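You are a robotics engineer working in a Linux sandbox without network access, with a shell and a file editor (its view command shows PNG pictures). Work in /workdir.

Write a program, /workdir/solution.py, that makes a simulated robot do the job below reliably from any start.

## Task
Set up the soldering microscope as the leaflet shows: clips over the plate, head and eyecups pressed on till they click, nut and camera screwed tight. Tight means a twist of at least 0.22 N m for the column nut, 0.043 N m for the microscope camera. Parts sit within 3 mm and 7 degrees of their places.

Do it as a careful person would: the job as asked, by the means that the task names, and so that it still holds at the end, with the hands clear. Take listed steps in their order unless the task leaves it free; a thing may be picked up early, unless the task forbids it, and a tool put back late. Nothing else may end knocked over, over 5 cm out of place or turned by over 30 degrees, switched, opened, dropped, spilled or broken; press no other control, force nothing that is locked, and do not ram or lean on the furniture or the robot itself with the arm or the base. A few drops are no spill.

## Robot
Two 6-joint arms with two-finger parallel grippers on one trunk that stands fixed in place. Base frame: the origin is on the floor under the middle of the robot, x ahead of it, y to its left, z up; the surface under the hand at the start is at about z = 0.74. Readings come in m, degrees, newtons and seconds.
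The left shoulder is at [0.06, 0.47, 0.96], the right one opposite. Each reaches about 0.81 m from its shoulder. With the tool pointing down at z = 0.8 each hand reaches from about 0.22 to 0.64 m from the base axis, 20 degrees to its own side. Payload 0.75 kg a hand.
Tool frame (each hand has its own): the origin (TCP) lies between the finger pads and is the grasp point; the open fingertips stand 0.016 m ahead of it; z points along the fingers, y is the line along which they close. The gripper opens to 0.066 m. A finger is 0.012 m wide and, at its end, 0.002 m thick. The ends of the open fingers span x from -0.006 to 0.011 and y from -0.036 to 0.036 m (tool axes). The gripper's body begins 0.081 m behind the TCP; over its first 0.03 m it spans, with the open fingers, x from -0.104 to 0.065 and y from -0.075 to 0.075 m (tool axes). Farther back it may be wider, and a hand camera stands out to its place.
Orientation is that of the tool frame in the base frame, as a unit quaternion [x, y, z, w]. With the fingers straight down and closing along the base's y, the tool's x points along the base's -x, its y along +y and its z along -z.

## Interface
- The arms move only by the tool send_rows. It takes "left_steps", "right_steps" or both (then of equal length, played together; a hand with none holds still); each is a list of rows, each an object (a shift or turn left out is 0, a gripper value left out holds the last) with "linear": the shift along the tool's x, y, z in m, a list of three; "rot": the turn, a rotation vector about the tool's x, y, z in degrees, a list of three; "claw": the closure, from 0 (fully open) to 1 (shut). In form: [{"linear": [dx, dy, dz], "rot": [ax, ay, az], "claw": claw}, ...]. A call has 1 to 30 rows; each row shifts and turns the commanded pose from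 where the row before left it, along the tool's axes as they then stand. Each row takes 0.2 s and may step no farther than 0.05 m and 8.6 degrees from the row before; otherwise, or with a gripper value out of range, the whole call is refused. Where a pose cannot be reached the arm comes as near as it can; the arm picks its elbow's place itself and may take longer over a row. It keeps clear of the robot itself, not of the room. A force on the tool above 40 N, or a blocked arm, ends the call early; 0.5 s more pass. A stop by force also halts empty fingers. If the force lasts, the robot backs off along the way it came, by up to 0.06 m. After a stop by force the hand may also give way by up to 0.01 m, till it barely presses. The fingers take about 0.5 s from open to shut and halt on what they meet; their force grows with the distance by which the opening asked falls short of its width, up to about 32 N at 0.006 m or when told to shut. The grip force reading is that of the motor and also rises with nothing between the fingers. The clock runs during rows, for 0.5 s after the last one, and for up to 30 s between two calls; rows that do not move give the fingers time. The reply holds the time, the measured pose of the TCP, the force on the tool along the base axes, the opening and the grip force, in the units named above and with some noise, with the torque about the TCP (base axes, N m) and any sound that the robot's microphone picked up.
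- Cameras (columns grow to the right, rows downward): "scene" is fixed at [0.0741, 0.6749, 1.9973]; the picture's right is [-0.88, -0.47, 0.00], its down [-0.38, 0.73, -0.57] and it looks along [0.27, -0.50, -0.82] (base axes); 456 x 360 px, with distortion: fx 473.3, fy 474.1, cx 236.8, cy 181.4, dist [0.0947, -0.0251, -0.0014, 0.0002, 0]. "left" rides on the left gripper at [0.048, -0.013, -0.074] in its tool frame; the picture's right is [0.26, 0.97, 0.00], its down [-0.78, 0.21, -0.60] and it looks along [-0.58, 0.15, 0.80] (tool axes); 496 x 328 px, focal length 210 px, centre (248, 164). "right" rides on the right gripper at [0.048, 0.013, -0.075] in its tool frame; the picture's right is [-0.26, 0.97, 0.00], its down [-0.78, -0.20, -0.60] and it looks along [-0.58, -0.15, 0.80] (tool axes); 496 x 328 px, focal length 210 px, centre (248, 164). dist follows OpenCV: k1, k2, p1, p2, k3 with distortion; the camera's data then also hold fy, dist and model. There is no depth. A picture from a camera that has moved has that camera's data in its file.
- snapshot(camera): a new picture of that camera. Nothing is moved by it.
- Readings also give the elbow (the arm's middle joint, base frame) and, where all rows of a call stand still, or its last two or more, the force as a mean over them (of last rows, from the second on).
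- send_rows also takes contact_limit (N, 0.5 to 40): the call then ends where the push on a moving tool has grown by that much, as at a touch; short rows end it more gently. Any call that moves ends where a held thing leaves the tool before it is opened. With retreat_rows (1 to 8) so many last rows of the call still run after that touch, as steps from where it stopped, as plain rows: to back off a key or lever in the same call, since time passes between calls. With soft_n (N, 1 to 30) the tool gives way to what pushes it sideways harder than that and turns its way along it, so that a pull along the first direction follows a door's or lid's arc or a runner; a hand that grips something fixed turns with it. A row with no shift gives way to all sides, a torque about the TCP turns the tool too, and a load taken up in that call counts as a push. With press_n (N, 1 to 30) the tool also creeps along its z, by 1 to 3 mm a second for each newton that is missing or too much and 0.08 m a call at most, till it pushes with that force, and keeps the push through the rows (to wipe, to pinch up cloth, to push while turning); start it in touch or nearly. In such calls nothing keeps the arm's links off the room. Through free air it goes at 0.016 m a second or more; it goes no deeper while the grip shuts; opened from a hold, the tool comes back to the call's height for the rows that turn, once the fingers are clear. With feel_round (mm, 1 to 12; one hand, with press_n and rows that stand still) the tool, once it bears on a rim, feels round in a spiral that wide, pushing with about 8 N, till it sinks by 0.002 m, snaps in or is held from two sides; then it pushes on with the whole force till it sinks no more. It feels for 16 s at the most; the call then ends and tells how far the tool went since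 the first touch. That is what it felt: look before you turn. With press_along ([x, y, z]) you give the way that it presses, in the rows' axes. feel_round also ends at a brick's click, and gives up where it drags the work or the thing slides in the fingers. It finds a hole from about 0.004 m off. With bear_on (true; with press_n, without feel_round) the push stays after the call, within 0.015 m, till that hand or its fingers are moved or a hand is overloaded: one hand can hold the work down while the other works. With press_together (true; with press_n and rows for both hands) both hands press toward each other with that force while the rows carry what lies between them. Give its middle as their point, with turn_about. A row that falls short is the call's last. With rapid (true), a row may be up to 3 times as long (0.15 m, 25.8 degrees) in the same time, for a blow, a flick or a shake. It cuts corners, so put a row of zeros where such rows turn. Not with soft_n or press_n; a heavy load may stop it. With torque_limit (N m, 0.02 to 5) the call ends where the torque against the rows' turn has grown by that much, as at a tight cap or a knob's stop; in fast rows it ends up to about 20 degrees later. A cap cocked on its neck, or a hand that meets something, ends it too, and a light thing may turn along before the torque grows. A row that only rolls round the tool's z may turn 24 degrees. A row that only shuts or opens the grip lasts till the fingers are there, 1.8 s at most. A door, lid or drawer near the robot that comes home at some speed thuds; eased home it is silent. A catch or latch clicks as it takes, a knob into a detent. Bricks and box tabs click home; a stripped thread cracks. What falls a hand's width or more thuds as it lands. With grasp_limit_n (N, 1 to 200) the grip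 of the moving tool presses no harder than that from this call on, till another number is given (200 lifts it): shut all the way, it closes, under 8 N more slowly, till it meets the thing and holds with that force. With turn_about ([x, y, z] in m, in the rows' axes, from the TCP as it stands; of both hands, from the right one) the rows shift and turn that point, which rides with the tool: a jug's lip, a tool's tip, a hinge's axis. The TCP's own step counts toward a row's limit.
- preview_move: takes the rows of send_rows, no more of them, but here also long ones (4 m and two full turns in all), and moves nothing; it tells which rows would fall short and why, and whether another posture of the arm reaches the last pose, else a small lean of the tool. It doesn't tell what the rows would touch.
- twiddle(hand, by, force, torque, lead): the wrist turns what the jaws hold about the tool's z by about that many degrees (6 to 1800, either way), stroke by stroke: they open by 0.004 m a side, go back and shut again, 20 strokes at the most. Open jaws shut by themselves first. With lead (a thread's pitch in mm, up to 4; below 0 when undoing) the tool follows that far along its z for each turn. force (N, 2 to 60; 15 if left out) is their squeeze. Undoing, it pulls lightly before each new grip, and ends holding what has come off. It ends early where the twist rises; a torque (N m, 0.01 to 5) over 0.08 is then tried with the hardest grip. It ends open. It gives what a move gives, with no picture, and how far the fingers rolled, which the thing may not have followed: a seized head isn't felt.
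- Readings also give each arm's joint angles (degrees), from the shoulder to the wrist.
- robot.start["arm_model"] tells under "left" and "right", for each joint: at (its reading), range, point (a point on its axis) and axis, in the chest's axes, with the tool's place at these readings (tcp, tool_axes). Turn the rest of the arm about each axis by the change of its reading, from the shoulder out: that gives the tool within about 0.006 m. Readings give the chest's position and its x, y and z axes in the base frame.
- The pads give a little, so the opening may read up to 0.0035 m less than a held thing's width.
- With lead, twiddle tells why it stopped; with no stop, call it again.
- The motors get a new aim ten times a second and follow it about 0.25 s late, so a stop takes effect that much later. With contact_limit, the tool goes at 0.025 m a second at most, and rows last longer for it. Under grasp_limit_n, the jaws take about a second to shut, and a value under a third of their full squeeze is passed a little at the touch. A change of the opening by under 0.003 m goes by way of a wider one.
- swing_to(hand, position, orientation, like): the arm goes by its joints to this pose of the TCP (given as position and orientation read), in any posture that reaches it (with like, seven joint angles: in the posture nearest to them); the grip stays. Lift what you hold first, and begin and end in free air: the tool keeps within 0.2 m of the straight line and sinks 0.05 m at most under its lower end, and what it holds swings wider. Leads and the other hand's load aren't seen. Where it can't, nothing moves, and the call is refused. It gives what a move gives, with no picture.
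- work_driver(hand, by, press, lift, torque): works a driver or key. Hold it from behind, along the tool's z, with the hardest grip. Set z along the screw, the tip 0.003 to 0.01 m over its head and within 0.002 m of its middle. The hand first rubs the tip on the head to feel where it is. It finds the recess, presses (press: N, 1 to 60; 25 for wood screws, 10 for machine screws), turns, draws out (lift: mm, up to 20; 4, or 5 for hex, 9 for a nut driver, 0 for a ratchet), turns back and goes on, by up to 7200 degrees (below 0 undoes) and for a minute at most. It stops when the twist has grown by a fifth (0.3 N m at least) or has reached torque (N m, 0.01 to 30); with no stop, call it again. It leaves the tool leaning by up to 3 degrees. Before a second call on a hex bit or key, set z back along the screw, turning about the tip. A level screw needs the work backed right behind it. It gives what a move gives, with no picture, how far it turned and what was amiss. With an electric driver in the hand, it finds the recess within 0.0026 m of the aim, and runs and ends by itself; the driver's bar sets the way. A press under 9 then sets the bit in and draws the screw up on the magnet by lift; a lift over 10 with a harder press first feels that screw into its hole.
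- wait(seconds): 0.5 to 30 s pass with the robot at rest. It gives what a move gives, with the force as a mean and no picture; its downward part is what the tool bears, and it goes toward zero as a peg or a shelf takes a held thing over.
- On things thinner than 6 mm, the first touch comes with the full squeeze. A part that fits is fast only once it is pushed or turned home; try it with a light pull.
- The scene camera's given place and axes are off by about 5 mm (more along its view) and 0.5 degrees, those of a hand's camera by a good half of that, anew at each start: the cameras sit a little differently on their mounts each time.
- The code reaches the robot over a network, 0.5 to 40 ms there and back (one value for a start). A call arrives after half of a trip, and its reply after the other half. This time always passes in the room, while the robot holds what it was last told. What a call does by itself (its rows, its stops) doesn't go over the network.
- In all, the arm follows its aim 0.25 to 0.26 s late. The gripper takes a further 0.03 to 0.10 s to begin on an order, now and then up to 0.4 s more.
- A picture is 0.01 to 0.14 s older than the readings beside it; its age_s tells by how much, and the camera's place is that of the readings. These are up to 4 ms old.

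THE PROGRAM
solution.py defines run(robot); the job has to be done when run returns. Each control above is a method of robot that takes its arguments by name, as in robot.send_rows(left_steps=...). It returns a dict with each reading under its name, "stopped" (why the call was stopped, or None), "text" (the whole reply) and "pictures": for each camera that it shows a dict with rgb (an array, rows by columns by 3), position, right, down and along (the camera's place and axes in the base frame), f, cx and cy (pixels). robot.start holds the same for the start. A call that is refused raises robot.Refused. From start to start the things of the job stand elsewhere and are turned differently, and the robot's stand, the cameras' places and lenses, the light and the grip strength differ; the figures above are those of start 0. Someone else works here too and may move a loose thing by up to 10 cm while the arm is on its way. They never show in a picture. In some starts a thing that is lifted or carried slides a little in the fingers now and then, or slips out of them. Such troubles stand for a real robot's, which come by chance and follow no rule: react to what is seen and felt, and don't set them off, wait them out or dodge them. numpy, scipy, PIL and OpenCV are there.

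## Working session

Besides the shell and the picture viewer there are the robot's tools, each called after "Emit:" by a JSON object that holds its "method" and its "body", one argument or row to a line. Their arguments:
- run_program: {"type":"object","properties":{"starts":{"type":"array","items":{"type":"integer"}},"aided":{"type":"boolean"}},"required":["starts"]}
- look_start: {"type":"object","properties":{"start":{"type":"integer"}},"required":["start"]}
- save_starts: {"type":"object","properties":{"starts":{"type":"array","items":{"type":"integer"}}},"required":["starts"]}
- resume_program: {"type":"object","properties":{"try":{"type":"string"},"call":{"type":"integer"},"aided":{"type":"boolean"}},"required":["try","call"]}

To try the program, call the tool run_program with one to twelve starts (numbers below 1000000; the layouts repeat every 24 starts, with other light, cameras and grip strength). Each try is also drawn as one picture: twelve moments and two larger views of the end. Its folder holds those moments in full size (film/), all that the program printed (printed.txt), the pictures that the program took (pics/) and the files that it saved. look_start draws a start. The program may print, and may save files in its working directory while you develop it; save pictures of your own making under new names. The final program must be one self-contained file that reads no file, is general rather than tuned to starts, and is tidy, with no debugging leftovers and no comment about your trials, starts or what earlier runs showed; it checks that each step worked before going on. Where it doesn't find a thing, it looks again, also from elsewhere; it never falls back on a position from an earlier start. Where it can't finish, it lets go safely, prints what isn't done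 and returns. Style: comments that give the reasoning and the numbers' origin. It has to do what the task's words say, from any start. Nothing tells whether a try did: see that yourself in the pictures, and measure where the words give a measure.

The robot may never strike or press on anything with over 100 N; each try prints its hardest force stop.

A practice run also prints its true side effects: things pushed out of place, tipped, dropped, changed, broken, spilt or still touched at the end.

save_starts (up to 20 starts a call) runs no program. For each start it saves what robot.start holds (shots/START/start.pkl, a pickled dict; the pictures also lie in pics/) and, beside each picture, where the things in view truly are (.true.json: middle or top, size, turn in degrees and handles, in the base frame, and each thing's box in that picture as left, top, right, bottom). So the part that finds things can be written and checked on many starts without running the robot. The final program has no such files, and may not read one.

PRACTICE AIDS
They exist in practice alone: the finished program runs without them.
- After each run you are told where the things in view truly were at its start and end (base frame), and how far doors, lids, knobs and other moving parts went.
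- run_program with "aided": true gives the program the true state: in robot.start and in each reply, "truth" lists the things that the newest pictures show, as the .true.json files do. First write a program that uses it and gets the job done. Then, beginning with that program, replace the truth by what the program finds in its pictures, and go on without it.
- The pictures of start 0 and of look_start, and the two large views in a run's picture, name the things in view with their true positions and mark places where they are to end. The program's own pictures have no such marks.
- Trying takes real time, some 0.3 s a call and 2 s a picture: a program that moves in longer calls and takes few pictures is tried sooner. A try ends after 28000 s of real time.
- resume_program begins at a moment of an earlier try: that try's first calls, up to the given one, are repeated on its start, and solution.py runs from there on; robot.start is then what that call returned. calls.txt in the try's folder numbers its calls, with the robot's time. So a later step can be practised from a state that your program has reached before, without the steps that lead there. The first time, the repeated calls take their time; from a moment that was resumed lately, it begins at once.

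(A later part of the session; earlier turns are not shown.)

```bash
cd /workdir; cat src/d_shapes.py src/g_arm.py
```

```text
# The kit, in mm, as measured in close pictures. Each part stands as it will when mounted, x away
# from the robot, its origin on its axis at its lowest point; the stand and the board share theirs.
TABLE = Shape(block(400, 600, -40, -8, TABLE_BLUE, at(205)))
BOARD = Shape(prism([(0, 0, 0, -8, BROWN), (145, 380, 0, -8, BROWN), (145, 380, 0, 0, GREY), (0, 0, 0, 0, GREY)]))
HOLDERS = Shape(*[tube(12, 15.5, 0, 11.2, BLACK, at(-105, y)) for y in (-150, -215, -280)],
                tube(18.1, 21.4, 0, 13.2, BLACK, at(90, -160)),
                *[tube(2.8, 6.4, 0, 11.5, BLACK, at(-70, y)) for y in (255, 305)])
STAND = Shape(block(110, 80, 0, 12.7, WHITE, corner=12, bevel=2), block(104.1, 74.1, 10, 19.8, WHITE),
              tube(30.4, 34, 18, 22.2, BLACK, at(-40)),
              *[rod(2.7, 18, 19.85, HOLE, at(-15, y), sides=16) for y in (50, -50)],
              block(20.8, 20.8, 18, 33.8, WHITE, at(65), corner=3, bevel=0.8),
              block(10.9, 10.9, 30, 170, STEEL, at(65), corner=1, bevel=1.5),
              rod(3.8, 165, 184.5, STEEL, at(65), sides=20))
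LEAFLET = Shape(block(1, 210, 0, 297, WHITE, turn(EY, 30)))
PLATE = Shape(lathe([(0, 0, BLUE), (28.8, 0, BLUE), (30, 1.2, BLUE), (30, 9.4, BLUE), (29.4, 10, BLUE), (0, 10, BLUE)]))
POST = (lathe([(0, 0, STEEL), (1.5, 0, STEEL), (2.4, 1.2, STEEL), (2.4, 22, STEEL), (0, 22, STEEL)], sides=20),
        rod(6.5, 18.8, 32, STEEL, bevel=1, sides=24))
LEAF = block(21, 3.4, 19.4, 20.2, STEEL, at(21))
CLIP = Shape(*POST, LEAF)
SPACER = Shape(sleeve(11.5, 17, 75, BLACK, 3, 0.5, 1.5))
ARM = Shape(sleeve(11.3, 22.3, 50, WHITE, 3, 0.8, 1.2), block(17.1, 18.9, 0, 43.3, WHITE, at(-38.3), 3, 1.5),
            *[rod(16.4, 19.4, 34.7, BLACK, at(-38, 0, 23.7) @ turn(EX, a), bevel=1) for a in (90, -90)],
            block(12, 16, 0, 13.35, WHITE, at(-66)), tube(24.2, 33.1, 0, 13.4, WHITE, at(-105), 1.5),
            *[block(4.2, 2.5, 10, 29.3, WHITE, at(-67.6, y)) for y in (7.3, -7.3)])
COLLAR = Shape(sleeve(11.6, 17.1, 12.2, RED, 3.6, 0.8, 1.5))
NUT = Shape(lathe([(4.1, 0, BLACK), (16.7, 0, BLACK), (16.7, 3, BLACK), (18.6, 3, BLACK), (18.6, 16.7, BLACK),
                   (4.1, 16.7, BLACK), (4.1, 0, BLACK)]))
LIGHT = Shape(tube(17.9, 23.6, 0, 20, BLACK), tube(17.9, 29.4, 20, 28.8, YELLOW, lead=1.5))
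BARREL = (rod(17, 0, 35, BLACK), rod(28.2, 34.2, 80.4, WHITE, bevel=1), rod(28.5, 51.6, 69.6, BLACK),
          lathe([(0, 78, STEEL), (17.4, 78, STEEL), (17.4, 88.6, STEEL), (16.4, 89.6, STEEL), (12.9, 89.6, GLASS), (0, 89.6, GLASS)]))
KEY = block(8, 3.7, 34.5, 43.2, BLACK, at(32.6))
ZOOM = Shape(*BARREL, KEY)
POINTERS = {CLIP: (Shape(*POST), Shape(LEAF)), ZOOM: (Shape(*BARREL), Shape(KEY))}      # round bodies and what sticks out of them
EYE_TUBES = [at(-31.8, y, 65.1) @ turn(EY, -30) for y in (31, -31)]          # their mouths
HEAD = Shape(tube(17.8, 26.6, 0, 12, BLACK), block(25.9, 47, 11, 36.4, WHITE, corner=8.3, bevel=1.5),
             tube(12, 14.8, 33, 58.4, STEEL, at(11), 1.4),
             *[solid for T in EYE_TUBES
               for solid in (tube(12, 14.8, -20.8, 0, BLACK, T, 1.2), rod(14.8, -42, -20.8, WHITE, T))])
SHANK = lathe([(0, 0, STEEL), (10.6, 0, STEEL), (11.6, 1, STEEL), (11.6, 22, STEEL), (0, 22, STEEL)])
EYEPIECE = Shape(SHANK, rod(14.9, 21, 42.9, BLACK, bevel=0.7), rod(12.2, 40, 50, BLACK, bevel=1))
CUP = Shape(lathe([(12.6, 0, GREEN), (15.8, 0, GREEN), (17.8, 15, GREEN), (14.1, 15.7, GREEN), (12.6, 15.7, GREEN),
                   (12.6, 0, GREEN)]))
ADAPTER = Shape(SHANK, rod(14.9, 21, 50.4, NAVY, bevel=0.7),
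                lathe([(0, 48, STEEL), (12.1, 48, STEEL), (12.1, 55.6, STEEL), (11.4, 56.3, STEEL), (7.9, 56.3, GLASS),
                       (0, 56.3, GLASS)]))
CAMERA = Shape(tube(12.7, 15.9, 0, 9.7, STEEL), block(19.6, 19.6, 8.8, 41.8, RED, corner=2.9, bevel=0.8))

# The robot's own cross beam with the arms' feet and the camera's mast, in the chest's axes.
TRUNK = Shape(block(132, 610, -220, -125, BLACK, at(44)), rod(30, -125, 1000, BLACK, at(-30), sides=8),
              *[rod(75, -125, 40, BLACK, at(60, y), sides=8) for y in (470, -470)])

# What to keep out of on the benches at both sides, where others work: cloth on the left, a jig and bottles on the right.
BESIDE = [Shape(block(400, 300, -8, 42, GREY, at(205, 920))),
          Shape(block(300, 300, -8, 95, GREY, at(300, -920)), block(180, 300, -8, 295, GREY, at(420, -920)))]

# A finger's sections in tool axes, mm: z, least and greatest x, inner and outer y beyond half the opening.
FINGER_SECTIONS = np.array([(-76, -24, 24, 6, 27), (-50, -25, 31, 5.5, 27), (-36, -19.5, 21, 4.6, 23),
                            (16.2, -1.6, 8.5, 0, 1.6)])


def finger_corners(sections, opening, grown=0.0):
    """Both fingers' corners in mm: (finger, section, corner, 3)."""
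    z, x0, x1, y0, y1 = (sections + np.array([0, -1, 1, -1, 1]) * grown).T
    one = np.stack([np.c_[x, y + opening / MM / 2, z] for x, y in ((x1, y1), (x0, y1), (x0, y0), (x1, y0))], 1)
    return np.array([one, one[:, ::-1] * [1, -1, 1]])


def finger_shape(opening):
    """What the fingers hide from the hand's camera, with a small allowance."""
    solids = []
    for rings in finger_corners(FINGER_SECTIONS, opening, 0.7):
        caps = rings[[0, -1]].mean(1, keepdims=True).repeat(4, 1) + [0, 0, 0.7]
        solids.append(Solid(np.concatenate([caps[:1], rings, caps[1:]]), [FINGER] * (len(rings) + 1)))
    return Shape(*solids)


@functools.lru_cache(maxsize=200)
def hand_balls(opening):
    """The gripper as balls (x, y, z, radius) in tool axes, in m."""
    heights = [16.2, 13, 9, 4, -2, -9, -17, -26, -36, -44, -52, -64]
    sections = np.array([[np.interp(z, FINGER_SECTIONS[:, 0], column) for column in FINGER_SECTIONS.T] for z in heights])
    corners = finger_corners(sections, opening)
    fingers = np.concatenate([corners, (corners[:, :, [0, 2]] + corners[:, :, [1, 3]]) / 2], 2).reshape(-1, 3)
    bracket = apply(turn(EY, 25), grid((-14, 0, 14), (-17, 0, 17), (-6, 6))) + [-89, 0, -111]
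    groups = [(fingers, 0), (grid((-17, 0, 17), np.linspace(-66, 66, 9), [-86]), 12),
              (grid([55], (-13, 13), [-80]), 13), (bracket, 10), (grid((-55, -35), [0], [-115]), 20),
              (grid([-8], [0], (-125, -150, -175, -200)), 34)]
    return np.vstack([np.c_[points, np.full(len(points), radius)] for points, radius in groups]) * MM


# ---------------------------------------------------------------- knowing where a hand truly is

class Calibration:
    """What lies between the motors' readings and the true poses of tool and camera: the place of
    the arm's foot, an offset in each joint and the camera's seat on the gripper."""

    def __init__(self, chain, mount):
        self.chain, self.given = chain, mount
        self.samples = []
        # The stated errors of joints (some degrees) and mount (some mm); the foot's allowance
        # also takes up the scene camera's error in placing the board.
        self.prior = np.zeros((18, 18))
        self.prior[:6, :6] = information(np.eye(4), 12, 0.8)
        self.prior[6:12, 6:12] = np.eye(6) / (2 * DEG) ** 2
        self.prior[12:, 12:] = information(mount, (3, 3, 6), 0.3)
        self.spread = np.linalg.inv(self.prior)
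        self.set(np.zeros(18))

    def set(self, values):
        foot = pose(None, self.chain.shoulder)
        self.values, self.offsets = values, values[6:12]
        self.base, self.mount = twist(foot, values[:6]) @ inv(foot), twist(self.given, values[12:])

    def tool(self, q):
        return self.base @ self.chain.forward(q + self.offsets)

    def slopes(self, q):
        """How the camera's pose changes with each of the 18 values."""
        T = self.tool(q)
        eye, J = (T @ self.mount)[:3, 3], np.zeros((6, 18))
        J[:, :6] = np.eye(6)
        J[:3, 3:6] = np.cross(eye - self.chain.shoulder, np.eye(3))
        J[:, 6:12] = np.kron(np.eye(2), self.base[:3, :3]) @ self.chain.jacobian(q + self.offsets, apply(inv(self.base), eye))
        J[:, 12:] = np.kron(np.eye(2), T[:3, :3])
        return J

    def doubt(self, q):
        """Covariance of the camera's pose as the readings give it."""
        J = self.slopes(q)
        return J @ self.spread @ J.T + UNMODELLED

    def learn(self, views):
        """Takes in views whose cameras were fitted to the scene. Those that disagree with the rest count little."""
        self.samples = [v for v in self.samples if v not in views] + list(views)
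        for _ in range(4):
            held, pull = self.prior.copy(), -self.prior @ self.values
            for view in self.samples:
                J, miss = self.slopes(view.q), difference(view.T, self.tool(view.q) @ self.mount)
                weight = np.linalg.inv(view.covariance + UNMODELLED)
                if len(self.samples) > 3:
                    weight /= 1 + miss @ weight @ miss / 20
                held, pull = held + J.T @ weight @ J, pull + J.T @ weight @ miss
            self.spread = np.linalg.inv(held)
            self.set(self.values + self.spread @ pull)


UNMODELLED = np.diag([0.4 * MM] * 3 + [0.1 * DEG] * 3) ** 2      # the scatter that the 18 values leave


# ---------------------------------------------------------------- moving a soft arm

STIFFNESS = np.array([43, 265, 227, 10, 37, 10.0])      # N m per radian of each joint's servo


class Slack:
    """A joint comes to rest short of its command: by its sag under the arm's weight and a load, and by friction
    against the way it last went. A Kalman filter for each joint follows sag, friction and a rest,
    beginning with the values that slow sweeps of the joints give."""

    SCATTER = np.array([0.1, 0.13, 0.18, 0.14, 0.19, 0.18]) * DEG       # what no model foretells of one move

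    def __init__(self):
        self.state = np.array([[0, 0.157, 0.157, 0, 0, 0], [0.17, 0.78, 0.3, 0.2, 0.2, 0.18], [0] * 6]).T * DEG
        self.spread = np.array([np.diag([0.01, 0.04 + 0.1 * half / DEG, 0.05]) ** 2 * DEG ** 2 for half in self.state[:, 1]])

    def terms(self, weight, load, way):
        loaded = np.where(np.arange(6) == 1, 0.55 + 0.07 * np.abs(weight + load), 1)       # the shoulder rubs more under load
        return np.stack([weight, -way * loaded, np.ones_like(way)], -1)

    def lag(self, weight, load, way):
        return (self.terms(weight, load, way) * self.state).sum(-1) + load / STIFFNESS

    def forget(self, amount):
        """In another posture, or with another load, the rest is another."""
        self.spread += np.diag([0, 0.015, 0.06]) ** 2 * DEG ** 2 * amount

    def reset(self):
        self.state[:, 2] = self.spread[:, 2] = self.spread[:, :, 2] = 0
        self.spread[:, 2, 2] = (0.06 * DEG) ** 2

    def learn(self, weight, load, way, lag):
        h = self.terms(weight, load, way)
        surprise = np.clip(lag - self.lag(weight, load, way), -0.7 * DEG, 0.7 * DEG) * np.abs(way)
        # A surprise far beyond the scatter means that the command has shifted, as it may with a fixed thing in the fingers.
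        self.spread[:, 2, 2] += np.maximum(surprise ** 2 - (2 * self.SCATTER) ** 2, 0) / 2
        pull = np.einsum("jab,jb->ja", self.spread, h)
        gain = pull / ((pull * h).sum(1) + self.SCATTER ** 2)[:, None] * np.abs(way)[:, None]
        self.state += gain * surprise[:, None]
        self.spread -= gain[:, :, None] * pull[:, None, :]


class Arm:
    WIDEST = 66 * MM

    def __init__(self, robot, side, scene):
        self.robot, self.side, self.scene, self.rng = robot, side, scene, np.random.default_rng(0)
        self.chain = Chain(robot.start["arm_model"][side], scene.chest)
        self.held = self.hold = self.grasp = None       # a part, its pose in the tool's axes and how it was meant to be held
        self.source, self.retried = None, 0     # where that part lay, and how often placing it went wrong
        self.bound_for_seat = False             # or for a rest
        self.engaged = None                     # the part that the fingers are round
        self.strength = 7.8                     # N m that the shoulder lifts surely; friction stalls it from 8 on
        self.read(robot.start)
        self.cal = Calibration(self.chain, inv(self.chain.forward(self.q)) @ View(robot.start["pictures"][side]).T)
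        self.slack = Slack()
        self.command = self.resting()           # the joint angles last asked for
        self.local = np.eye(4)                  # what the latest picture adds to the calibration
        outward = np.sign(self.chain.shoulder[1])
        self.parking = np.array([25 * outward, -25, 100, 0, 90, 0]) * DEG

    # -------- readings

    def read(self, reply):
        self.reply = reply
        T = pose(Rotation.from_quat(reply[self.side + "_orientation"]).as_matrix(), reply[self.side + "_position"])
        coarse = np.array(reply[self.side + "_joint angles"])[Chain.MOVING] * DEG * self.chain.signs
        # The pose is read more finely than the joints, and agrees with them except near a singular posture.
        fine = self.chain.solve(T, coarse)
        self.q = fine if fine is not None and np.abs(fine - coarse).max() < 1.5 * DEG else coarse
        self.opening = reply[self.side + "_gripper_width"]
        if self.held is not None:
            self.held.T = self.tool() @ self.hold
            self.held.clicked |= self.held.catch > 0 and any(sound in reply.get("heard", "") for sound in ("snap", "click"))

    @property
    def leaning(self):
        return any("leant on" in key for key in self.reply)

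    def tool(self, q=None):
        return self.local @ self.cal.tool(self.q if q is None else q)

    def angles(self, T):
        """Joint readings at which the tool is truly at these poses, the wrist bent the usual way."""
        return self.chain.solve_all(inv(self.local @ self.cal.base) @ T)[..., 0, :] - self.cal.offsets

    def room(self, q):
        """Degrees left to a joint's stop or to a straight wrist, at which its rolls would race."""
        return np.minimum(self.chain.room(q), np.nan_to_num(np.degrees(q[..., 4]) - 8, nan=-99))

    def look(self):
        view = View(self.robot.snapshot(camera=self.side)["pictures"][self.side])
        view.arm, view.q = self, self.q.copy()
        view.near = [Thing(finger_shape(self.opening), inv(self.cal.mount), "fingers")]
        self.expect(view)
        return view

    def expect(self, view):
        """Puts a view's camera where the readings have it."""
        view.T = self.cal.tool(view.q) @ self.cal.mount
        view.prior, view.info = view.T.copy(), np.linalg.inv(self.cal.doubt(view.q))

    # -------- commands

    def call(self, method, **arguments):
        try:
            reply = method(**arguments)
        except self.robot.Refused as refusal:
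            raise NoWay(f"the {self.side} arm refused a move: {refusal}")
        self.read(reply)
        if reply["stopped"]:
            self.command = self.q               # a stop sets the command to the measured pose
            self.slack.reset()
            raise Trouble(f"the {self.side} arm was stopped: {reply['stopped']}")
        if any("out of reach" in key for key in reply):
            self.slack.reset()
            self.command = self.resting()
            raise Trouble(f"the {self.side} arm fell short")

    def torque(self, q, force, point):
        """What a force at a point of the held part puts on each joint."""
        point = (self.chain.forward(q) @ self.hold @ np.r_[point, 1])[..., :3]
        return force @ self.chain.jacobian(q, point)[..., :3, :]

    def weights(self, q):
        """The joints' torques from the arm's own weight and from that of the held part."""
        load = 0 * q if self.held is None else self.torque(q, -9.81 * self.held.mass * EZ, self.held.shape.middle)
        return self.chain.weight(q), load

    def spare(self, q, part):
        """N m that the shoulder has left for rising with a part in the hand. Its sag shows the arm to weigh 0.73 of the typical."""
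        reach = np.linalg.norm((self.chain.forward(q)[..., :3, 3] - self.chain.shoulder)[..., :2], axis=-1)
        return self.strength - 0.73 * self.chain.weight(q)[..., 1] - (0 if part is None else 9.81 * part.mass * reach)

    def resting(self):
        """The command under which the arm stays as it is and presses on nothing."""
        return self.q - self.slack.lag(*self.weights(self.q), np.zeros(6))

    def anchor(self):
        """Rows are steps from the last command; this makes that command known. For free air only."""
        self.slack.reset()
        command = self.resting()
        T = self.chain.forward(command)
        self.call(self.robot.swing_to, hand=self.side, position=T[:3, 3].tolist(),
                  orientation=Rotation.from_matrix(T[:3, :3]).as_quat().tolist(), like=list(self.reply[self.side + "_joint angles"]))
        self.command = command

    def rows_to(self, commands):
        """The rows that take the command through these joint angles."""
        last, rows = self.command, []
        for command in commands:
            whole = difference(self.chain.forward(command), self.chain.forward(last))
            pieces = int(max(np.linalg.norm(whole[:3]) / 0.046, np.linalg.norm(whole[3:]) / (8.2 * DEG))) + 1
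            along = self.chain.forward(np.linspace(last, command, pieces + 1))
            steps = [inv(a) @ b for a, b in zip(along, along[1:])]
            rows += [{"linear": D[:3, 3].tolist(), "rot": (rotvec(D[:3, :3]) / DEG).tolist()} for D in steps]
            last = command
        self.command = last
        return rows

    def send(self, rows, **limits):
        for first in range(0, len(rows), 30):
            self.call(self.robot.send_rows, **{self.side + "_steps": rows[first:first + 30]}, **limits)

    def play(self, path, push=np.zeros((1, 6)), free=True):
        """Leads the joints along a path of readings, one a row. `push` is a torque (N m, per row and
        joint) that they are to exert on top. A joint with less far to go than its scatter is left in
        the middle of its friction, where it stays put."""
        path = np.atleast_2d(path)
        ways, way, reached = [], np.clip(push[-1] / 0.2, -1, 1), self.q
        for q in path:
            going = np.abs(q - reached) > 0.6 * Slack.SCATTER
            way, reached = np.where(going, np.sign(q - reached), way), np.where(going, q, reached)
            ways.append(way)
        (weight, load), leant = self.weights(path), self.leaning
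        self.send(self.rows_to(path - self.slack.lag(weight, load - push, np.array(ways))))
        if self.leaning and not leant:          # the moves that back off are let through
            raise Trouble(f"the {self.side} arm has touched something")
        if free:
            self.slack.learn(*self.weights(self.q), way, self.q - self.command)

    def straight(self, T, step):
        """The joints' path for a straight move of the tool, `step` m a row."""
        here = self.tool()
        whole = difference(T, here)
        count = int(max(np.linalg.norm(whole[:3]), 0.2 * np.linalg.norm(whole[3:])) / step) + 1
        path = self.angles(np.array([twist(here, whole * k / count) for k in range(1, count + 1)]))
        if self.chain.room(path).min() < min(self.chain.room(self.q) - 0.5, 1) \
                or np.abs(np.diff(np.vstack([self.q, path]), axis=0)).max() > 40 * DEG:
            raise NoWay(f"the {self.side} arm does not reach that far")
        return path

    def line(self, T, step=15 * MM, free=True):
        self.play(self.straight(T, step), free=free)

    def edge(self, by, locked=()):
        """Shifts the hand without some joints, and without those that would pass a stop; it tilts a little for that."""
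        path, free = [self.q], ~np.isin(np.arange(6), locked)
        while len(path) <= 6:
            J = self.chain.jacobian(path[-1]) * np.outer([1, 1, 1, 0.04, 0.04, 0.04], free)
            q = path[-1] + np.clip(np.linalg.lstsq(J, np.r_[by / 6, 0, 0, 0], rcond=1e-6)[0], -5 * DEG, 5 * DEG) * free
            blocked = self.chain.rooms(q) < np.minimum(self.chain.rooms(path[-1]), 2)
            free &= ~blocked
            path += [] if blocked.any() else [q]
        self.play(path, free=False)

    def retreat(self, T, step, free=True):
        """Draws the hand back to a pose, straight if it can."""
        try:
            self.line(T, step, free)
        except NoWay:
            self.edge(T[:3, 3] - self.tool()[:3, 3])

    def hoist(self, rise):
        """Lifts the held part. Where that is too much for the shoulder, elbow and wrist do it."""
        if self.spare(self.q, self.held) > 0:
            self.retreat(moved(self.tool(), rise * EZ), 8 * MM)
        else:
            self.edge(rise * EZ, locked=[1])

    def reach(self, T, step):
        """A straight move that is corrected once, unless it was blocked. Returns the distance that is left."""
        for _ in range(2):
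            self.line(T, step)
            miss = np.linalg.norm(self.tool()[:3, 3] - T[:3, 3])
            if not 1.6 * MM < miss < 6 * MM:
                break
        return miss

    def grip(self, opening, newtons=200):
        """Sets the fingers; the joints are eased first, or the jolt would set them sliding."""
        claw = float(np.clip(1 - opening / self.WIDEST, 0, 1))
        self.send(self.rows_to([self.resting()]) + [{"claw": claw}], grasp_limit_n=newtons)

    # -------- keeping clear

    def gaps(self, q, opening, cargo=None, skip=(), tips=0.0):
        """For postures (n, 6): how near the hand, the forearm and points that ride with the tool come to anything.
        The fingertips, whose place is known best, may be granted more, most of all at the ground, which they may touch."""
        T, joints, _ = self.chain.frames(q + self.cal.offsets)
        balls = hand_balls(round(opening, 3))
        if cargo is not None:
            balls = np.vstack([balls, np.c_[cargo, np.zeros(len(cargo))]])
        links = np.concatenate([np.linspace(joints[:, 2], joints[:, 4], 8, axis=1),
                                np.linspace(joints[:, 1], joints[:, 2], 6, axis=1)[:, 3:5]], 1)
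        points = np.concatenate([carry(T, balls[:, :3]), links], 1)
        granted, radii = np.r_[tips * (balls[:, 2] > 0), np.zeros(links.shape[1])], np.r_[balls[:, 3], [32 * MM] * links.shape[1]]
        return self.scene.clearance(apply(self.local @ self.cal.base, points), radii, skip, granted)

    def route(self, goal, margin=16 * MM, detours=0):
        """A path of readings to the goal: the shortest way over raised postures that keeps clear, else over random ones too.
        The margin covers the lag at full speed; a narrow way is gone slowly and does with less."""
        cargo = None if self.held is None else apply(self.hold, self.held.skin)

        def gaps(q):
            return self.gaps(q, self.opening, cargo, [self.held])

        def extent(a, b):
            return np.abs(b - a) @ [0.5, 0.45, 0.35, 0.12, 0.2, 0.08]       # how far the hand's parts go, at most

        nodes = [self.q, goal]
        for q in (self.q, goal):
            T = self.tool(q)
            inward = unit((self.chain.shoulder - T[:3, 3]) * [1, 1, 0])
            nodes += [self.angles(moved(T, up * EZ + back * inward))
                      for up, back in ((.04, 0), (.1, 0), (.2, 0), (.05, .05), (.12, .1), (.25, .15))]
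            nodes += [np.r_[q[0], self.parking[1:3], q[3:]], np.r_[q[0], self.parking[1:]]]
            nodes += list(q + self.rng.uniform([-15, 0, -30, -90, -50, -90], [15, 0, 10, 90, 70, 90], (detours, 6)) * DEG)
        if self.spare(self.q, self.held) < 0.2:             # folding the hand inward relieves the shoulder
            waist, shoulder, elbow, roll, pitch, spin = self.q
            for raised, folded in grid([6, 14, 30], [25, 50, 75, 100]) * DEG:
                wrist = [roll * 0.5 ** (folded / (25 * DEG)), min(pitch + folded, 120 * DEG), spin]
                nodes += [np.r_[waist, shoulder - back, max(elbow - raised, 23 * DEG) + back, wrist] for back in (0, 25 * DEG)]
        nodes = np.array(nodes[:2] + [q for q in nodes[2:] if self.room(q) > 3])
        own = gaps(nodes)
        nodes = nodes[(own > margin) | (np.arange(len(nodes)) < 2)]
        length, weak = extent(nodes[:, None], nodes) + 0.03, self.spare(nodes, self.held) < 0
        length[(nodes[:, 1] < nodes[:, None, 1]) & (weak | weak[:, None])] = np.inf
        legs = {}
        while True:
            total, before = dijkstra(length, indices=0, return_predecessors=True)
            if not np.isfinite(total[1]) and margin > 7 * MM:
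                return self.route(goal, 0.63 * margin, detours + 60)
            if not np.isfinite(total[1]):
                raise NoWay(f"the {self.side} arm finds no free way")
            stops = [1]
            while stops[0] != 0:
                stops.insert(0, before[stops[0]])
            for a, b in zip(stops, stops[1:]):
                if (a, b) not in legs:
                    u = np.linspace(0, 1, int(length[a, b] / 0.015) + 2)
                    q = nodes[a] + u[:, None] * (nodes[b] - nodes[a])
                    need = np.full(len(u), margin)
                    for end, far in ((a, u), (b, 1 - u)):
                        if end < 2:             # next to a tight start or goal less has to do
                            need = np.minimum(need, own[end] - 2 * MM + 6 * margin * far * length[a, b])
                    legs[a, b] = q, gaps(q)
                    stalls = q[-1, 1] < q[0, 1] and self.spare(q, self.held).min() < 0
                    if stalls or (legs[a, b][1] < need).any():
                        length[a, b] = np.inf
                        break
            else:
                return np.vstack([self.paced(*legs[leg]) for leg in zip(stops, stops[1:])])

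    def paced(self, q, gaps):
        """Rows along a leg: full speed in the open, slower near things, at both ends and for a laden shoulder that rises."""
        T = self.chain.forward(q)
        steps = np.array([difference(b, a) for a, b in zip(T, T[1:])])
        cost = np.maximum(np.linalg.norm(steps[:, :3], axis=1) / 0.04, np.linalg.norm(steps[:, 3:], axis=1) / (7.5 * DEG))
        cost = np.maximum(cost, np.abs(np.diff(q, axis=0)).max(1) / (12 * DEG))
        cost = np.maximum(cost, -np.diff(q[:, 1]) / DEG / (1 + 2.2 * np.maximum(self.spare(q[1:], self.held), 0)))
        cost = np.r_[0, np.cumsum(cost * np.clip(28 * MM / np.maximum(gaps[1:], MM), 1, 2.5) + 1e-9)]
        count = int(cost[-1]) + 2
        sizes = np.minimum(1, 0.5 + np.minimum(np.arange(count), np.arange(count)[::-1]))
        marks = np.cumsum(sizes) / sizes.sum() * cost[-1]
        return np.stack([np.interp(marks, cost, column) for column in q.T], 1)

    def travel(self, goal, anchored=True):
        """Goes through free air to a posture, or to the posture for a pose."""
        self.local = np.eye(4)
        goal = self.angles(goal) if goal.ndim == 2 else goal
        if self.room(goal) < 0:
            raise NoWay(f"the {self.side} arm does not reach that far")
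        path = self.route(goal)
        if anchored:
            self.anchor()
        self.slack.forget(1)
        try:
            self.play(path, free=False)
        except Trouble:
            self.strength -= 0.2 * (self.spare(self.q, self.held) < 1)          # it may have stalled
            raise
        if np.abs(self.q - goal).max() > 4 * DEG:
            raise Trouble(f"the {self.side} arm fell short")

    @property
    def parked(self):
        return np.abs(self.q - self.parking).max() < 4 * DEG

    def park(self):
        if not self.parked:
            self.travel(self.parking)
```

```bash
cd /workdir; sed -n 95,165p src/k_skills.py; ls v | head -50; grep -n "def find_ring" -A28 src/i_find.py; grep -n "def red_misfit" -A14 src/i_find.py
```

```text
    return Lost(f"the {part.name} {how}")


def sight(arm, part, shift_mm, turn_deg, reaches, earlier=()):
    """Fits a part that may be off by so much: along its lie, across it and upright. Returns the view and the share of its edges found."""
    doubt = information(turn(EZ, heading(part.T[:3, 2])), shift_mm, turn_deg, part.T[:3, :3] @ part.shape.middle)
    view, found = observe(arm, {part: doubt}, earlier, reaches=reaches)
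    return view, found[part][0]


def likely_poses(part, scene):
    """Where a loose part may be and how far off, the likeliest first. Looks from one side tell little of height and tilt,
    least of all for a clip, whose end mirrors the table; so what lies about flat is first taken to lie quite flat."""
    near, flat, clip = (7, 4, 2, 2), levelled(part, scene), part.shape is CLIP
    aside, up, tilt, turned = part.offset()
    if clip and aside < 4 * MM and abs(up) < 5 * MM and tilt < 15:          # in its hole; a wide search would end on its shadow
        return [(part.seat @ turn(EZ, turned), 1.2, (3, 3, 8), near), (part.T, 1.5, 5, near)]
    options = [(part.T, 2, (5, 1.5, 5) if clip else 5, near), (part.T, 6, 12, (16, 10, 5, 3, 2))]
    off = difference(flat @ pose(None, part.shape.middle), part.T @ pose(None, part.shape.middle))
    if abs(off[2]) < 4 * MM and np.linalg.norm(off[3:]) < (20 if clip else 6) * DEG and not np.ptp(scene.ground(apply(flat, part.skin))):
        rolls = abs(flat[2, 2]) < 0.5 and not clip
        options.insert(0, (flat, (2.5, 2.5, 0.4), (5 if rolls else 0.7, 0.7, 5), near))
    return options


def locate(arm, part, earlier=()):
    """Refines a part's pose from near by, or finds that it has gone. A mounted one can only turn and rise."""
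    if part.mounted:
        part.settle(part.offset()[1])
        view, share = sight(arm, part, 1, (1, 1, 12), (10, 6, 3, 2))
        if share < 0.3:
            raise lose(arm.scene, part, "does not show where it should")
        return view
    before, results = part.T, []
    for part.T, *doubt in likely_poses(part, arm.scene):
        view, share = sight(arm, part, *doubt, earlier)
        results.append((share - 0.04 * len(results), part.T, arm.local, view))
        if share > 0.58:
            break
    share, part.T, arm.local, view = max(results, key=lambda result: result[0])
    if share < 0.42:
        part.T = before
        raise lose(arm.scene, part, "is not where it was")
    if part.shape is ZOOM:
        repoint(part, pointer_votes(part, [*earlier, view], arm.scene), 0.15)
    if part.shape is CAMERA and not earlier:
        info, view.info = view.info, None
        find_ring(part, [view], arm.scene)
        view.info = info
    return view


def repoint(part, votes, lead):
    """Turns a part to where its leaf or key shows clearly, and by some lead better than about where it was thought."""
    if votes.max() > max(0.28, votes[[-1, 0, 1]].max() + lead):
        part.T = part.T @ turn(EZ, 2 * votes.argmax())


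def points_right(arm, part, rng):
    """Measures the direction of a seated part's leaf or key, which shows well only from above. Nothing holds
    a clip to its direction, and its leaf must show; a key may be hidden, and beside its slot it is 20 degrees off at least."""
    scene, spot = arm.scene, apply(part.T, POINTERS[part.shape][1].middle)
    q = outlooks(arm, np.tile(spot, (1500, 1)), rng.uniform(0.11, 0.17, 1500), rng)
    q = q[arm.gaps(q, arm.opening) > 18 * MM]
    rays = unit((arm.cal.tool(q) @ arm.cal.mount)[:, :3, 3] - spot)
    in_view = scene.clearance(spot + rays[:, None] * np.arange(12, 100, 8)[:, None] * MM, 0) > 2 * MM
    merit, votes = in_view + rays[:, 2] - 0.1 * np.abs(q - arm.q).max(1), np.zeros(180)
    for _ in range(min(4, len(q))):
        best = merit.argmax()
        merit -= (rays @ rays[best]) ** 30
        try:
M_left.npy
M_right.npy
a.jpg
a.png
a1.jpg
a2.jpg
b.png
c.png
dry_a.txt
dry_b.txt
m0.png
m1.png
med_left.npy
med_right.npy
o1.txt
o2.txt
210:def find_ring(part, views, scene):
211-    """Turns the camera over if its ring shows clearly better on another of its six faces."""
212-    results = []
213-    for part.T in [part.T, *part.T @ part.twins]:
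214-        doubt = information(np.eye(4), 2, 3, part.T[:3, :3] @ part.shape.middle)
215-        share = fit(views, scene.things, {part: doubt}, (), (7, 4, 2, 2))[part][0]
216-        results.append((share - 2 * red_misfit(part, views, scene) - 0.12 * bool(results), part.T))
217-    part.T = max(results, key=lambda result: result[0])[1]
218-
219-
220-def levelled(part, scene):
221-    """The nearest pose in which a part stands or lies flat on the ground."""
222-    axis, middle = part.T[:3, 2], part.middle
223-    T = pose(align(axis, axis * ([0, 0, 1] if abs(axis[2]) > 0.7 else [1, 1, 0])) @ part.T[:3, :3])
224-    if part.shape is CLIP and abs(axis[2]) <= 0.7:      # it rolls until its leaf, 4 degrees below level, meets the ground
225-        T = T @ turn(EZ, -np.sign(T[2, 1]) * (4 + np.degrees(np.arcsin(T[2, 0]))))
226-    T = moved(T, middle - apply(T, part.shape.middle))
227-    skin = apply(T, part.shape.vertices)
228-    return moved(T, (scene.ground(skin) - skin[:, 2]).max() * EZ)
229-
230-
231-def recognise(part, guesses, volume, views, scene):
232-    """Puts a part at the best of some guessed poses and their twins, and returns how convincing that is:
233-    the share of its edges that the pictures show, half its colours' votes, less for not resting on anything."""
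234-    others, points = [t for t in scene.things if t is not part], speckles(part.shape, 700)
235-
236-    def judged(T, shift_mm=6, turn_deg=15):
237-        part.T = T
238-        doubt = information(np.eye(4), shift_mm, turn_deg, part.middle - T[:3, 3])
195:def red_misfit(part, views, scene):
196-    """The camera is nearly a cube, and its steel ring shows poorly against the bench, but well where it hides the red.
197-    Returns the share of the red pixels, seen or expected, that are not both."""
198-    wrong, red = 0, 1
199-    for view in views:
200-        reach = 1.2 * part.shape.radius * view.f / np.linalg.norm(part.middle - view.T[:3, 3])
201-        uv = view.project(part.middle) + grid(*[np.linspace(-reach, reach, 60)] * 2)
202-        uv, placed = uv[view.inside(uv)], view.placed([t for t in scene.things if t is not part] + [part])
203-        _, colour, which = cast(view, placed, uv)
204-        clear = ~np.isin(which, [k for k, (thing, _) in enumerate(placed) if thing in view.near])
205-        seen, expected = (tint(rgb[clear])[:, 0] > 1.3 for rgb in (lookup(view.rgb, uv), colour))
206-        wrong, red = wrong + (seen ^ expected).sum(), red + (seen | expected).sum()
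207-    return wrong / red
208-
209-
```

```bash
cd /workdir; cat dbg.py; grep "STROKE" runs/059_start64/log.txt | tail -25; ls runs | tail -30
```

```text
# ================= practice harness =================
import pickle,sys,os,traceback,time
np.set_printoptions(precision=1,suppress=True,linewidth=200)
CAP=2700
class Tap:
    def __init__(s,robot,n=0): s.r=robot; s.n=n; s.start=robot.start; s.Refused=robot.Refused; s.truth={}
    def __getattr__(s,k):
        f=getattr(s.r,k)
        def g(**a):
            if time.time()-DBG['t0']>CAP: raise RuntimeError('time cap')
            s.n+=1; o=f(**a); s.last=o
            if o.get('truth'): s.truth=o['truth']
            extra={k:v for k,v in o.items() if not k.startswith(('left_','right_','chest')) and k not in('t','text','pictures','truth','stopped','taken') and 'allow' not in k}
            extra={k:v for k,v in extra.items() if not k.startswith('stop')}
            if extra or o.get('stopped'): log('REPLY',k,o.get('stopped'),extra)
            return o
        return g
DBG=dict(t0=time.time(),ims=[],log=None)
def log(*a):
    r=DBG['robot']; print(f'[{r.n}]',*a,file=DBG['log'],flush=True)
def say(*a):
    log(*a); print(f"[{DBG['robot'].n}]",*a)
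Job.kit=property(lambda s:s.scene.kit)
def state(job):
    sc=job.scene; K=job.kit
    return dict(n=job.robot.n,start=DBG['start'],trunk=sc.trunk.T,board=sc.board.T,stand=sc.stand.T,leaflet=None if sc.leaflet is None else sc.leaflet.T,
      parts=[dict(T=p.T,mounted=p.mounted,done=p.done,inscene=p in sc.parts) for p in K],
      arms=[dict(values=a.cal.values,spread=a.cal.spread,samples=[(v.q,v.T,v.covariance) for v in a.cal.samples],slack=(a.slack.state,a.slack.spread),command=a.command,
        held=None if a.held is None else K.index(a.held),hold=a.hold,grasp=a.grasp and a.grasp.__dict__,local=a.local,strength=a.strength) for a in sc.arms])
def checkpoint(job,name):
    pickle.dump(state(job),open(f'ck_{job.robot.n}.pkl','wb')); log('CHECKPOINT',name,f"real {time.time()-DBG['t0']:.0f}s cpu {time.process_time():.0f}s")
def restore(robot,S):
    now=robot.start; robot.start=S['start']; job=Job(robot); sc=job.scene; sc.set_board(S['board']); sc.leaflet=None if S['leaflet'] is None else Thing(LEAFLET,S['leaflet'],'leaflet')
    sc.stand.T=S.get('stand',S['board']); sc.trunk.T=S.get('trunk',moved(sc.trunk.T,np.mean([a['values'][:3] for a in S['arms']],0)))
    for p,e in zip(job.kit,S['parts']):
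        p.T=e['T']
        p.done=e.get('done',e['mounted'] and not(p.tight and p.offset()[1]>2*MM))
        if e['mounted']: p.settle(p.offset()[1] if p.tight and p.offset()[1]>2*MM else 0)
        if e['inscene']: sc.parts.append(p)
    class V: pass
    for a,e in zip(sc.arms,S['arms']):
        a.cal.set(e['values']); a.cal.spread=e['spread']
        for q,T,c in e['samples']: v=V(); v.q,v.T,v.covariance=q,T,c; a.cal.samples.append(v)
        a.slack.state,a.slack.spread=e['slack']; a.command,a.hold,a.local=[e[k] for k in('command','hold','local')]
        a.held=None if e['held'] is None else job.kit[e['held']]
        if now is not None: a.read(now)
    return job
def start_no(): return int(os.path.basename(os.getcwd()).split('start')[1].split('_')[0])
def vs_truth(p):
    job=DBG['job']; T=[x for x in (job.robot.truth or []) if x['name']==p.name]
    if not T: return ''
    c=apply(inv(job.scene.board.T),p.middle)+stand_of(start_no())+[0,.001,0]; e=min(T,key=lambda x:np.linalg.norm(x['centre']-c))
    return f"truth-me {(e['centre']-c)/MM} tilt {e['tilt']}/{angle_between(p.T[:3,2],EZ):.0f}"
def flush_images():
    if DBG['ims']: cv2.imwrite(f"im_{DBG['robot'].n}.jpg",cv2.resize(tile(DBG['ims'],3),None,fx=.7,fy=.7,interpolation=cv2.INTER_AREA)); DBG['ims']=[]
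_observe=observe
def observe(arm,loose,earlier=(),slid=1.0,reaches=(5,3,2)):
    b={t:t.T.copy() for t in loose}; h=None if arm.held is None else arm.hold.copy()
    v,f=_observe(arm,loose,earlier,slid,reaches); q=arm.cal.tool(arm.q)
    s=f'look local {mmdeg(difference(arm.local@q,q))} stand {mmdeg(difference(arm.scene.stand.T,arm.scene.board.T))[[0,1,5]]} {f[arm.scene.stand][0]:.2f}'
    for t in loose: s+=f' | {t.name} {f[t][0]:.2f}/{f[t][1]} d{mmdeg(difference(t.T,b[t]))} {vs_truth(t)}'
    if h is not None: P=pose(None,arm.grasp.pinch); s+=f' | held {f[arm.held][0]:.2f}/{f[arm.held][1]} d{mmdeg(difference(arm.hold@P,h@P))} {vs_truth(arm.held)}'
    log(s); sc=arm.scene; K=DBG['job'].kit
    pickle.dump(dict(n=DBG['robot'].n,rgb=v.rgb,f=v.f,centre=v.centre,T=v.T,info=v.info,prior=v.prior,mount=arm.cal.mount,opening=arm.opening,board=sc.board.T,stand=sc.stand.T,parts=[(p.T,p in sc.parts,p.mounted) for p in K],
        held=None if arm.held is None else K.index(arm.held),hold=arm.hold,loose=[K.index(t) for t in loose if t in K],truth=DBG['robot'].truth),open('obs.pkl','ab'))
    im=draw(v,[t for t in sc.things if t is not arm.held],list(loose)+v.near[1:]+sc.marks,2)[:520,130:860].copy(); cv2.putText(im,str(DBG['robot'].n),(5,25),0,.8,(0,255,255),2); DBG['ims'].append(im)
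    if len(DBG['ims'])>=9: flush_images()
    return v,f
_line=Arm.line
def line(self,T,step=15*MM,free=True):
    a=self.tool(); _line(self,T,step,free); log(f'  line {np.linalg.norm(T[:3,3]-a[:3,3])/MM:.0f} miss',mmdeg(difference(self.tool(),T)),'F',np.array(self.reply[self.side+'_wrist_force']))
Arm.line=line
_learn=Slack.learn
def learn(self,w,load,way,lag):
    arm=[a for a in DBG['job'].scene.arms if a.slack is self][0]
    if arm.held is not None:
        r=(lag-self.lag(w,load,way)+self.state[:,2])*np.abs(way); g=load/arm.held.mass/STIFFNESS*np.abs(way); W=g/self.SCATTER**2
        if W@g>0: log(f'   mass {arm.held.name} {arm.held.mass+W@r/(W@g):.2f} +- {(W@g)**-.5:.2f}')
    _learn(self,w,load,way,lag)
Slack.learn=learn
_grip=Arm.grip
def grip(self,opening,**k):
    a=self.tool(); _grip(self,opening,**k); log(f'  grip {opening/MM:.1f} -> {self.opening/MM:.1f}',self.reply[self.side+'_finger_force'],mmdeg(difference(self.tool(),a)))
Arm.grip=grip
def _wrapP(name):
    f=getattr(Placing,name)
    def g(self,*a,**k):
        h=self.height; r=f(self,*a,**k)
        log(f' {name}{tuple(round(x,4) for x in a)} h {h/MM:.1f} -> {self.height/MM:.1f} off',mmdeg(difference(self.part.T,self.goal))[[0,1,3,4,5]],'F',np.array(self.arm.reply[self.arm.side+'_wrist_force'])); return r
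    setattr(Placing,name,g)
for _n in('touch','enter','lower','stir','click','press','find_slot'): _wrapP(_n)
_play=Arm.play
def play(self,path,push=np.zeros((1,6)),free=True):
    a=self.tool(); _play(self,path,push,free)
    if sys._getframe(1).f_code.co_name in('press','edge'): log('   ',sys._getframe(1).f_code.co_name,'step',mmdeg(difference(self.tool(),a)),'F',np.array(self.reply[self.side+'_wrist_force']))
Arm.play=play
_repoint=repoint
def repoint(part,votes,lead):
    T=part.T; _repoint(part,votes,lead); log(f' POINT {part.name} best {wrap(2*votes.argmax(),360):.0f} {votes.max():.2f} at0 {votes[0]:.2f} turned by {heading((inv(T)@part.T)[:,0]):.0f} now {part.offset()[3]:.1f}',[x['yaw'] for x in DBG['robot'].truth or [] if x['name']==part.name])
_settle=Part.settle
def settle(self,height=0.):
    o=self.offset()
    if not self.mounted and 'job' in DBG: log('settle',self.name,np.array([o[0]/MM,o[1]/MM,o[2],o[3]]))
    _settle(self,height)
Part.settle=settle
_next=next_move
def next_move(scene,part,rng,shunned):
    t=time.time(); m=_next(scene,part,rng,shunned); log('PLAN',m.part.name,m.arm.side,f'cost {m.cost:.1f} lean {m.grasp.lean} rank {m.grasp.rank} final {m.final} {time.time()-t:.0f}s'); return m
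_fetching=fetching
def fetching(scene,part,rng,shunned):
    t=time.time(); m=_fetching(scene,part,rng,shunned)
    if m: log('PLAN fetch',m.part.name,m.arm.side,f'cost {m.cost:.1f} lean {m.grasp.lean} rank {m.grasp.rank} {time.time()-t:.0f}s')
    return m
_drive=Screwing.drive
def drive(self,d,push):
    r=_drive(self,d,push); DBG.setdefault('dr',[]).append(f"{d}:{100*r:.0f}({self.arm.opening/MM:.1f})"); return r
Screwing.drive=drive
def _wrapS(name):
    f=getattr(Screwing,name)
    def g(self):
        a=self.angle; DBG['dr']=[]
        try: f(self)
        finally:
            T=[x['yaw'] for x in DBG['robot'].truth or [] if x['name'] in(self.part.name,self.part.parent.name)]
            log(f'STROKE {self.arm.side} lean {self.grasp.lean} {a:.0f}->{self.angle:.0f} h {self.part.offset()[1]/MM:.1f} proofs {self.proofs}',*DBG['dr'],T)
    setattr(Screwing,name,g)
_wrapS('wrench'); _wrapS('clutch')
_print=print
def print(*a,**k):
    if 'file' not in k and DBG['log'] and not str(a[0]).startswith('['): log('PRINT',*a); a=(f"[{DBG['robot'].n}]",)+a
    _print(*a,**k)
def begin(robot,resume=None):
    DBG['log']=open('log.txt','w'); S=None if resume is None else pickle.load(open(resume,'rb'))
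    DBG['robot']=r=Tap(robot,S['n'] if S else 0); DBG['start']=S['start'] if S else robot.start
    DBG['job']=job=restore(r,S) if S else Job(r); return job
def report(job):
    for p in job.kit:
        if p.mounted: log('  ',p.name,'off seat',mmdeg(difference(p.T,p.seat))[:3],f'tilt {angle_between(p.T[:3,2],p.seat[:3,2]):.1f}')
[396] STROKE right lean 0 205->5 h 8.0 proofs 0 30:4(37.0) 30:6(37.0) 30:6(37.0) 30:3(37.0) 30:8(37.0) 30:5(37.0) 30:8(37.0) [45.0]
[407] STROKE right lean 0 205->5 h 7.2 proofs 0 30:2(34.4) 30:7(34.4) 30:12(34.4) 30:9(34.3) 30:8(34.3) 30:8(34.3) 30:7(34.3) [-153.0]
[418] STROKE right lean 0 205->5 h 6.6 proofs 0 30:7(37.0) 30:11(37.0) 30:9(37.0) 30:5(37.0) 30:8(37.0) 30:7(37.0) 30:9(37.0) [8.0]
[429] STROKE right lean 0 205->5 h 5.9 proofs 0 30:4(35.4) 30:10(35.4) 30:4(35.4) 30:7(35.2) 30:6(34.8) 30:1(34.8) 30:7(34.8) [166.0]
[440] STROKE right lean 0 205->5 h 5.1 proofs 0 30:-2(36.7) 30:1(36.7) 30:8(36.7) 30:8(36.7) 30:3(36.7) 30:2(36.7) 30:1(36.7) [-34.0]
[451] STROKE right lean 0 205->5 h 4.3 proofs 0 30:9(35.9) 30:9(35.9) 30:2(35.8) 30:6(35.8) 30:2(35.8) 30:2(35.8) 30:9(35.8) [125.0]
[463] STROKE right lean 0 205->5 h 3.7 proofs 0 30:5(36.5) 30:9(36.3) 30:6(36.3) 30:4(36.3) 30:8(36.5) 30:9(36.5) 30:6(36.5) [-73.0]
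[475] STROKE right lean 0 205->5 h 2.9 proofs 0 30:9(36.7) 30:7(36.7) 30:8(36.7) 30:8(36.7) 30:3(36.7) 30:5(36.7) 30:9(36.7) [86.0]
[487] STROKE right lean 0 205->5 h 2.2 proofs 0 30:9(34.6) 30:5(34.8) 30:7(34.8) 30:5(34.8) 30:6(34.8) 30:3(34.7) 30:8(34.7) [-108.0]
[512] STROKE right lean 0 205->5 h 1.7 proofs 0 10:1(37.2) 10:2(37.2) 10:2(37.2) 10:5(37.2) 10:7(37.2) 10:8(37.2) 10:12(37.2) 10:7(37.2) 10:7(37.2) 10:1(37.2) 10:2(37.2) 10:1(37.2) 10:2(37.2) 10:5(37.2) 10:2(37.2) 10:5(37.2) 10:3(37.2) 10:8(37.2) 10:9(37.2) 10:8(37.2) [52.0]
[537] STROKE right lean 0 205->5 h 0.9 proofs 0 10:8(35.0) 10:7(35.0) 10:11(35.0) 10:4(34.7) 10:13(34.6) 10:4(34.2) 10:7(34.2) 10:9(34.2) 10:4(34.3) 10:9(34.3) 10:10(34.3) 10:14(34.3) 10:5(34.3) 10:4(34.3) 10:7(34.3) 10:12(34.3) 10:3(34.3) 10:3(34.3) 10:11(34.3) 10:11(34.3) [-150.0]
[553] STROKE right lean 0 205->127 h 0.2 proofs 5 10:2(36.8) 10:15(36.8) 10:8(36.8) 10:22(36.8) 4:20(36.8) 4:22(37.0) 4:23(36.8) 4:9(35.9) 10:21(34.4) 4:35(34.4) 4:40(34.3) 4:49(34.4) [153.0]
[983] STROKE right lean 0 90->-15 h 2.9 proofs 0 32:3(39.7) 32:7(39.7) 32:2(39.7) 32:10(39.7) [106.0, -60.0]
[993] STROKE right lean 0 166->-15 h 2.2 proofs 0 32:6(39.9) 32:5(39.9) 32:6(39.9) 32:5(39.9) 32:5(39.9) 32:1(39.9) [90.0, 119.0]
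[1002] STROKE right lean 0 165->-15 h 2.2 proofs 0 32:4(39.6) 32:-2(39.6) 32:4(39.6) 32:6(39.5) 32:8(39.5) 32:2(39.5) [82.0, -60.0]
[1012] STROKE right lean 0 166->-15 h 1.4 proofs 0 32:1(39.7) 32:7(39.7) 32:7(39.7) 32:3(39.7) 32:1(39.7) 32:1(39.7) [80.0, 119.0]
[1022] STROKE right lean 0 165->-15 h 1.4 proofs 0 32:4(39.5) 32:5(39.5) 32:5(39.5) 32:6(39.5) 32:4(39.5) 32:3(39.5) [78.0, -61.0]
[1032] STROKE right lean 0 166->-15 h 0.6 proofs 0 32:2(40.1) 32:-0(40.1) 32:4(40.1) 32:3(40.1) 32:8(40.1) 32:7(40.1) [77.0, 119.0]
[1041] STROKE right lean 0 165->-15 h 0.6 proofs 0 32:3(39.8) 32:2(39.7) 32:12(39.7) 32:12(39.7) 32:21(39.7) 32:7(39.7) [2.0, -60.0]
[1051] STROKE right lean 0 166->-15 h 0.0 proofs 0 32:11(39.8) 32:13(39.8) 32:12(39.8) 32:13(39.8) 32:10(39.8) 32:12(39.8) [-177.0, 121.0]
[1060] STROKE right lean 0 165->-15 h 0.0 proofs 0 32:14(39.6) 32:12(39.4) 32:14(39.4) 32:20(39.4) 32:14(39.7) 32:16(39.5) [3.0, -59.0]
[1070] STROKE right lean 0 167->-15 h -0.0 proofs 0 32:14(39.2) 32:13(39.2) 32:14(39.2) 32:19(39.2) 32:17(39.2) 32:15(39.2) [-177.0, 120.0]
[1079] STROKE right lean 0 165->-15 h -0.0 proofs 2 32:12(39.7) 32:16(39.7) 32:15(39.3) 32:17(39.3) 32:11(39.3) 32:15(39.3) [2.0, -60.0]
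[1090] STROKE right lean 0 167->-15 h 0.0 proofs 4 32:14(39.6) 32:20(39.6) 32:18(39.6) 32:17(39.6) 32:15(39.6) 32:12(39.6) [-178.0, 120.0]
058_start48
058_start49
058_start51
058_start53
058_start54
058_start57
059_start50
059_start52
059_start55
059_start56
059_start58
059_start59
059_start60
059_start61
059_start62
059_start63
059_start64
059_start65
060_start120
060_start121
060_start122
060_start123
060_start124
060_start125
060_start126
060_start127
060_start128
060_start129
060_start130
060_start131
```

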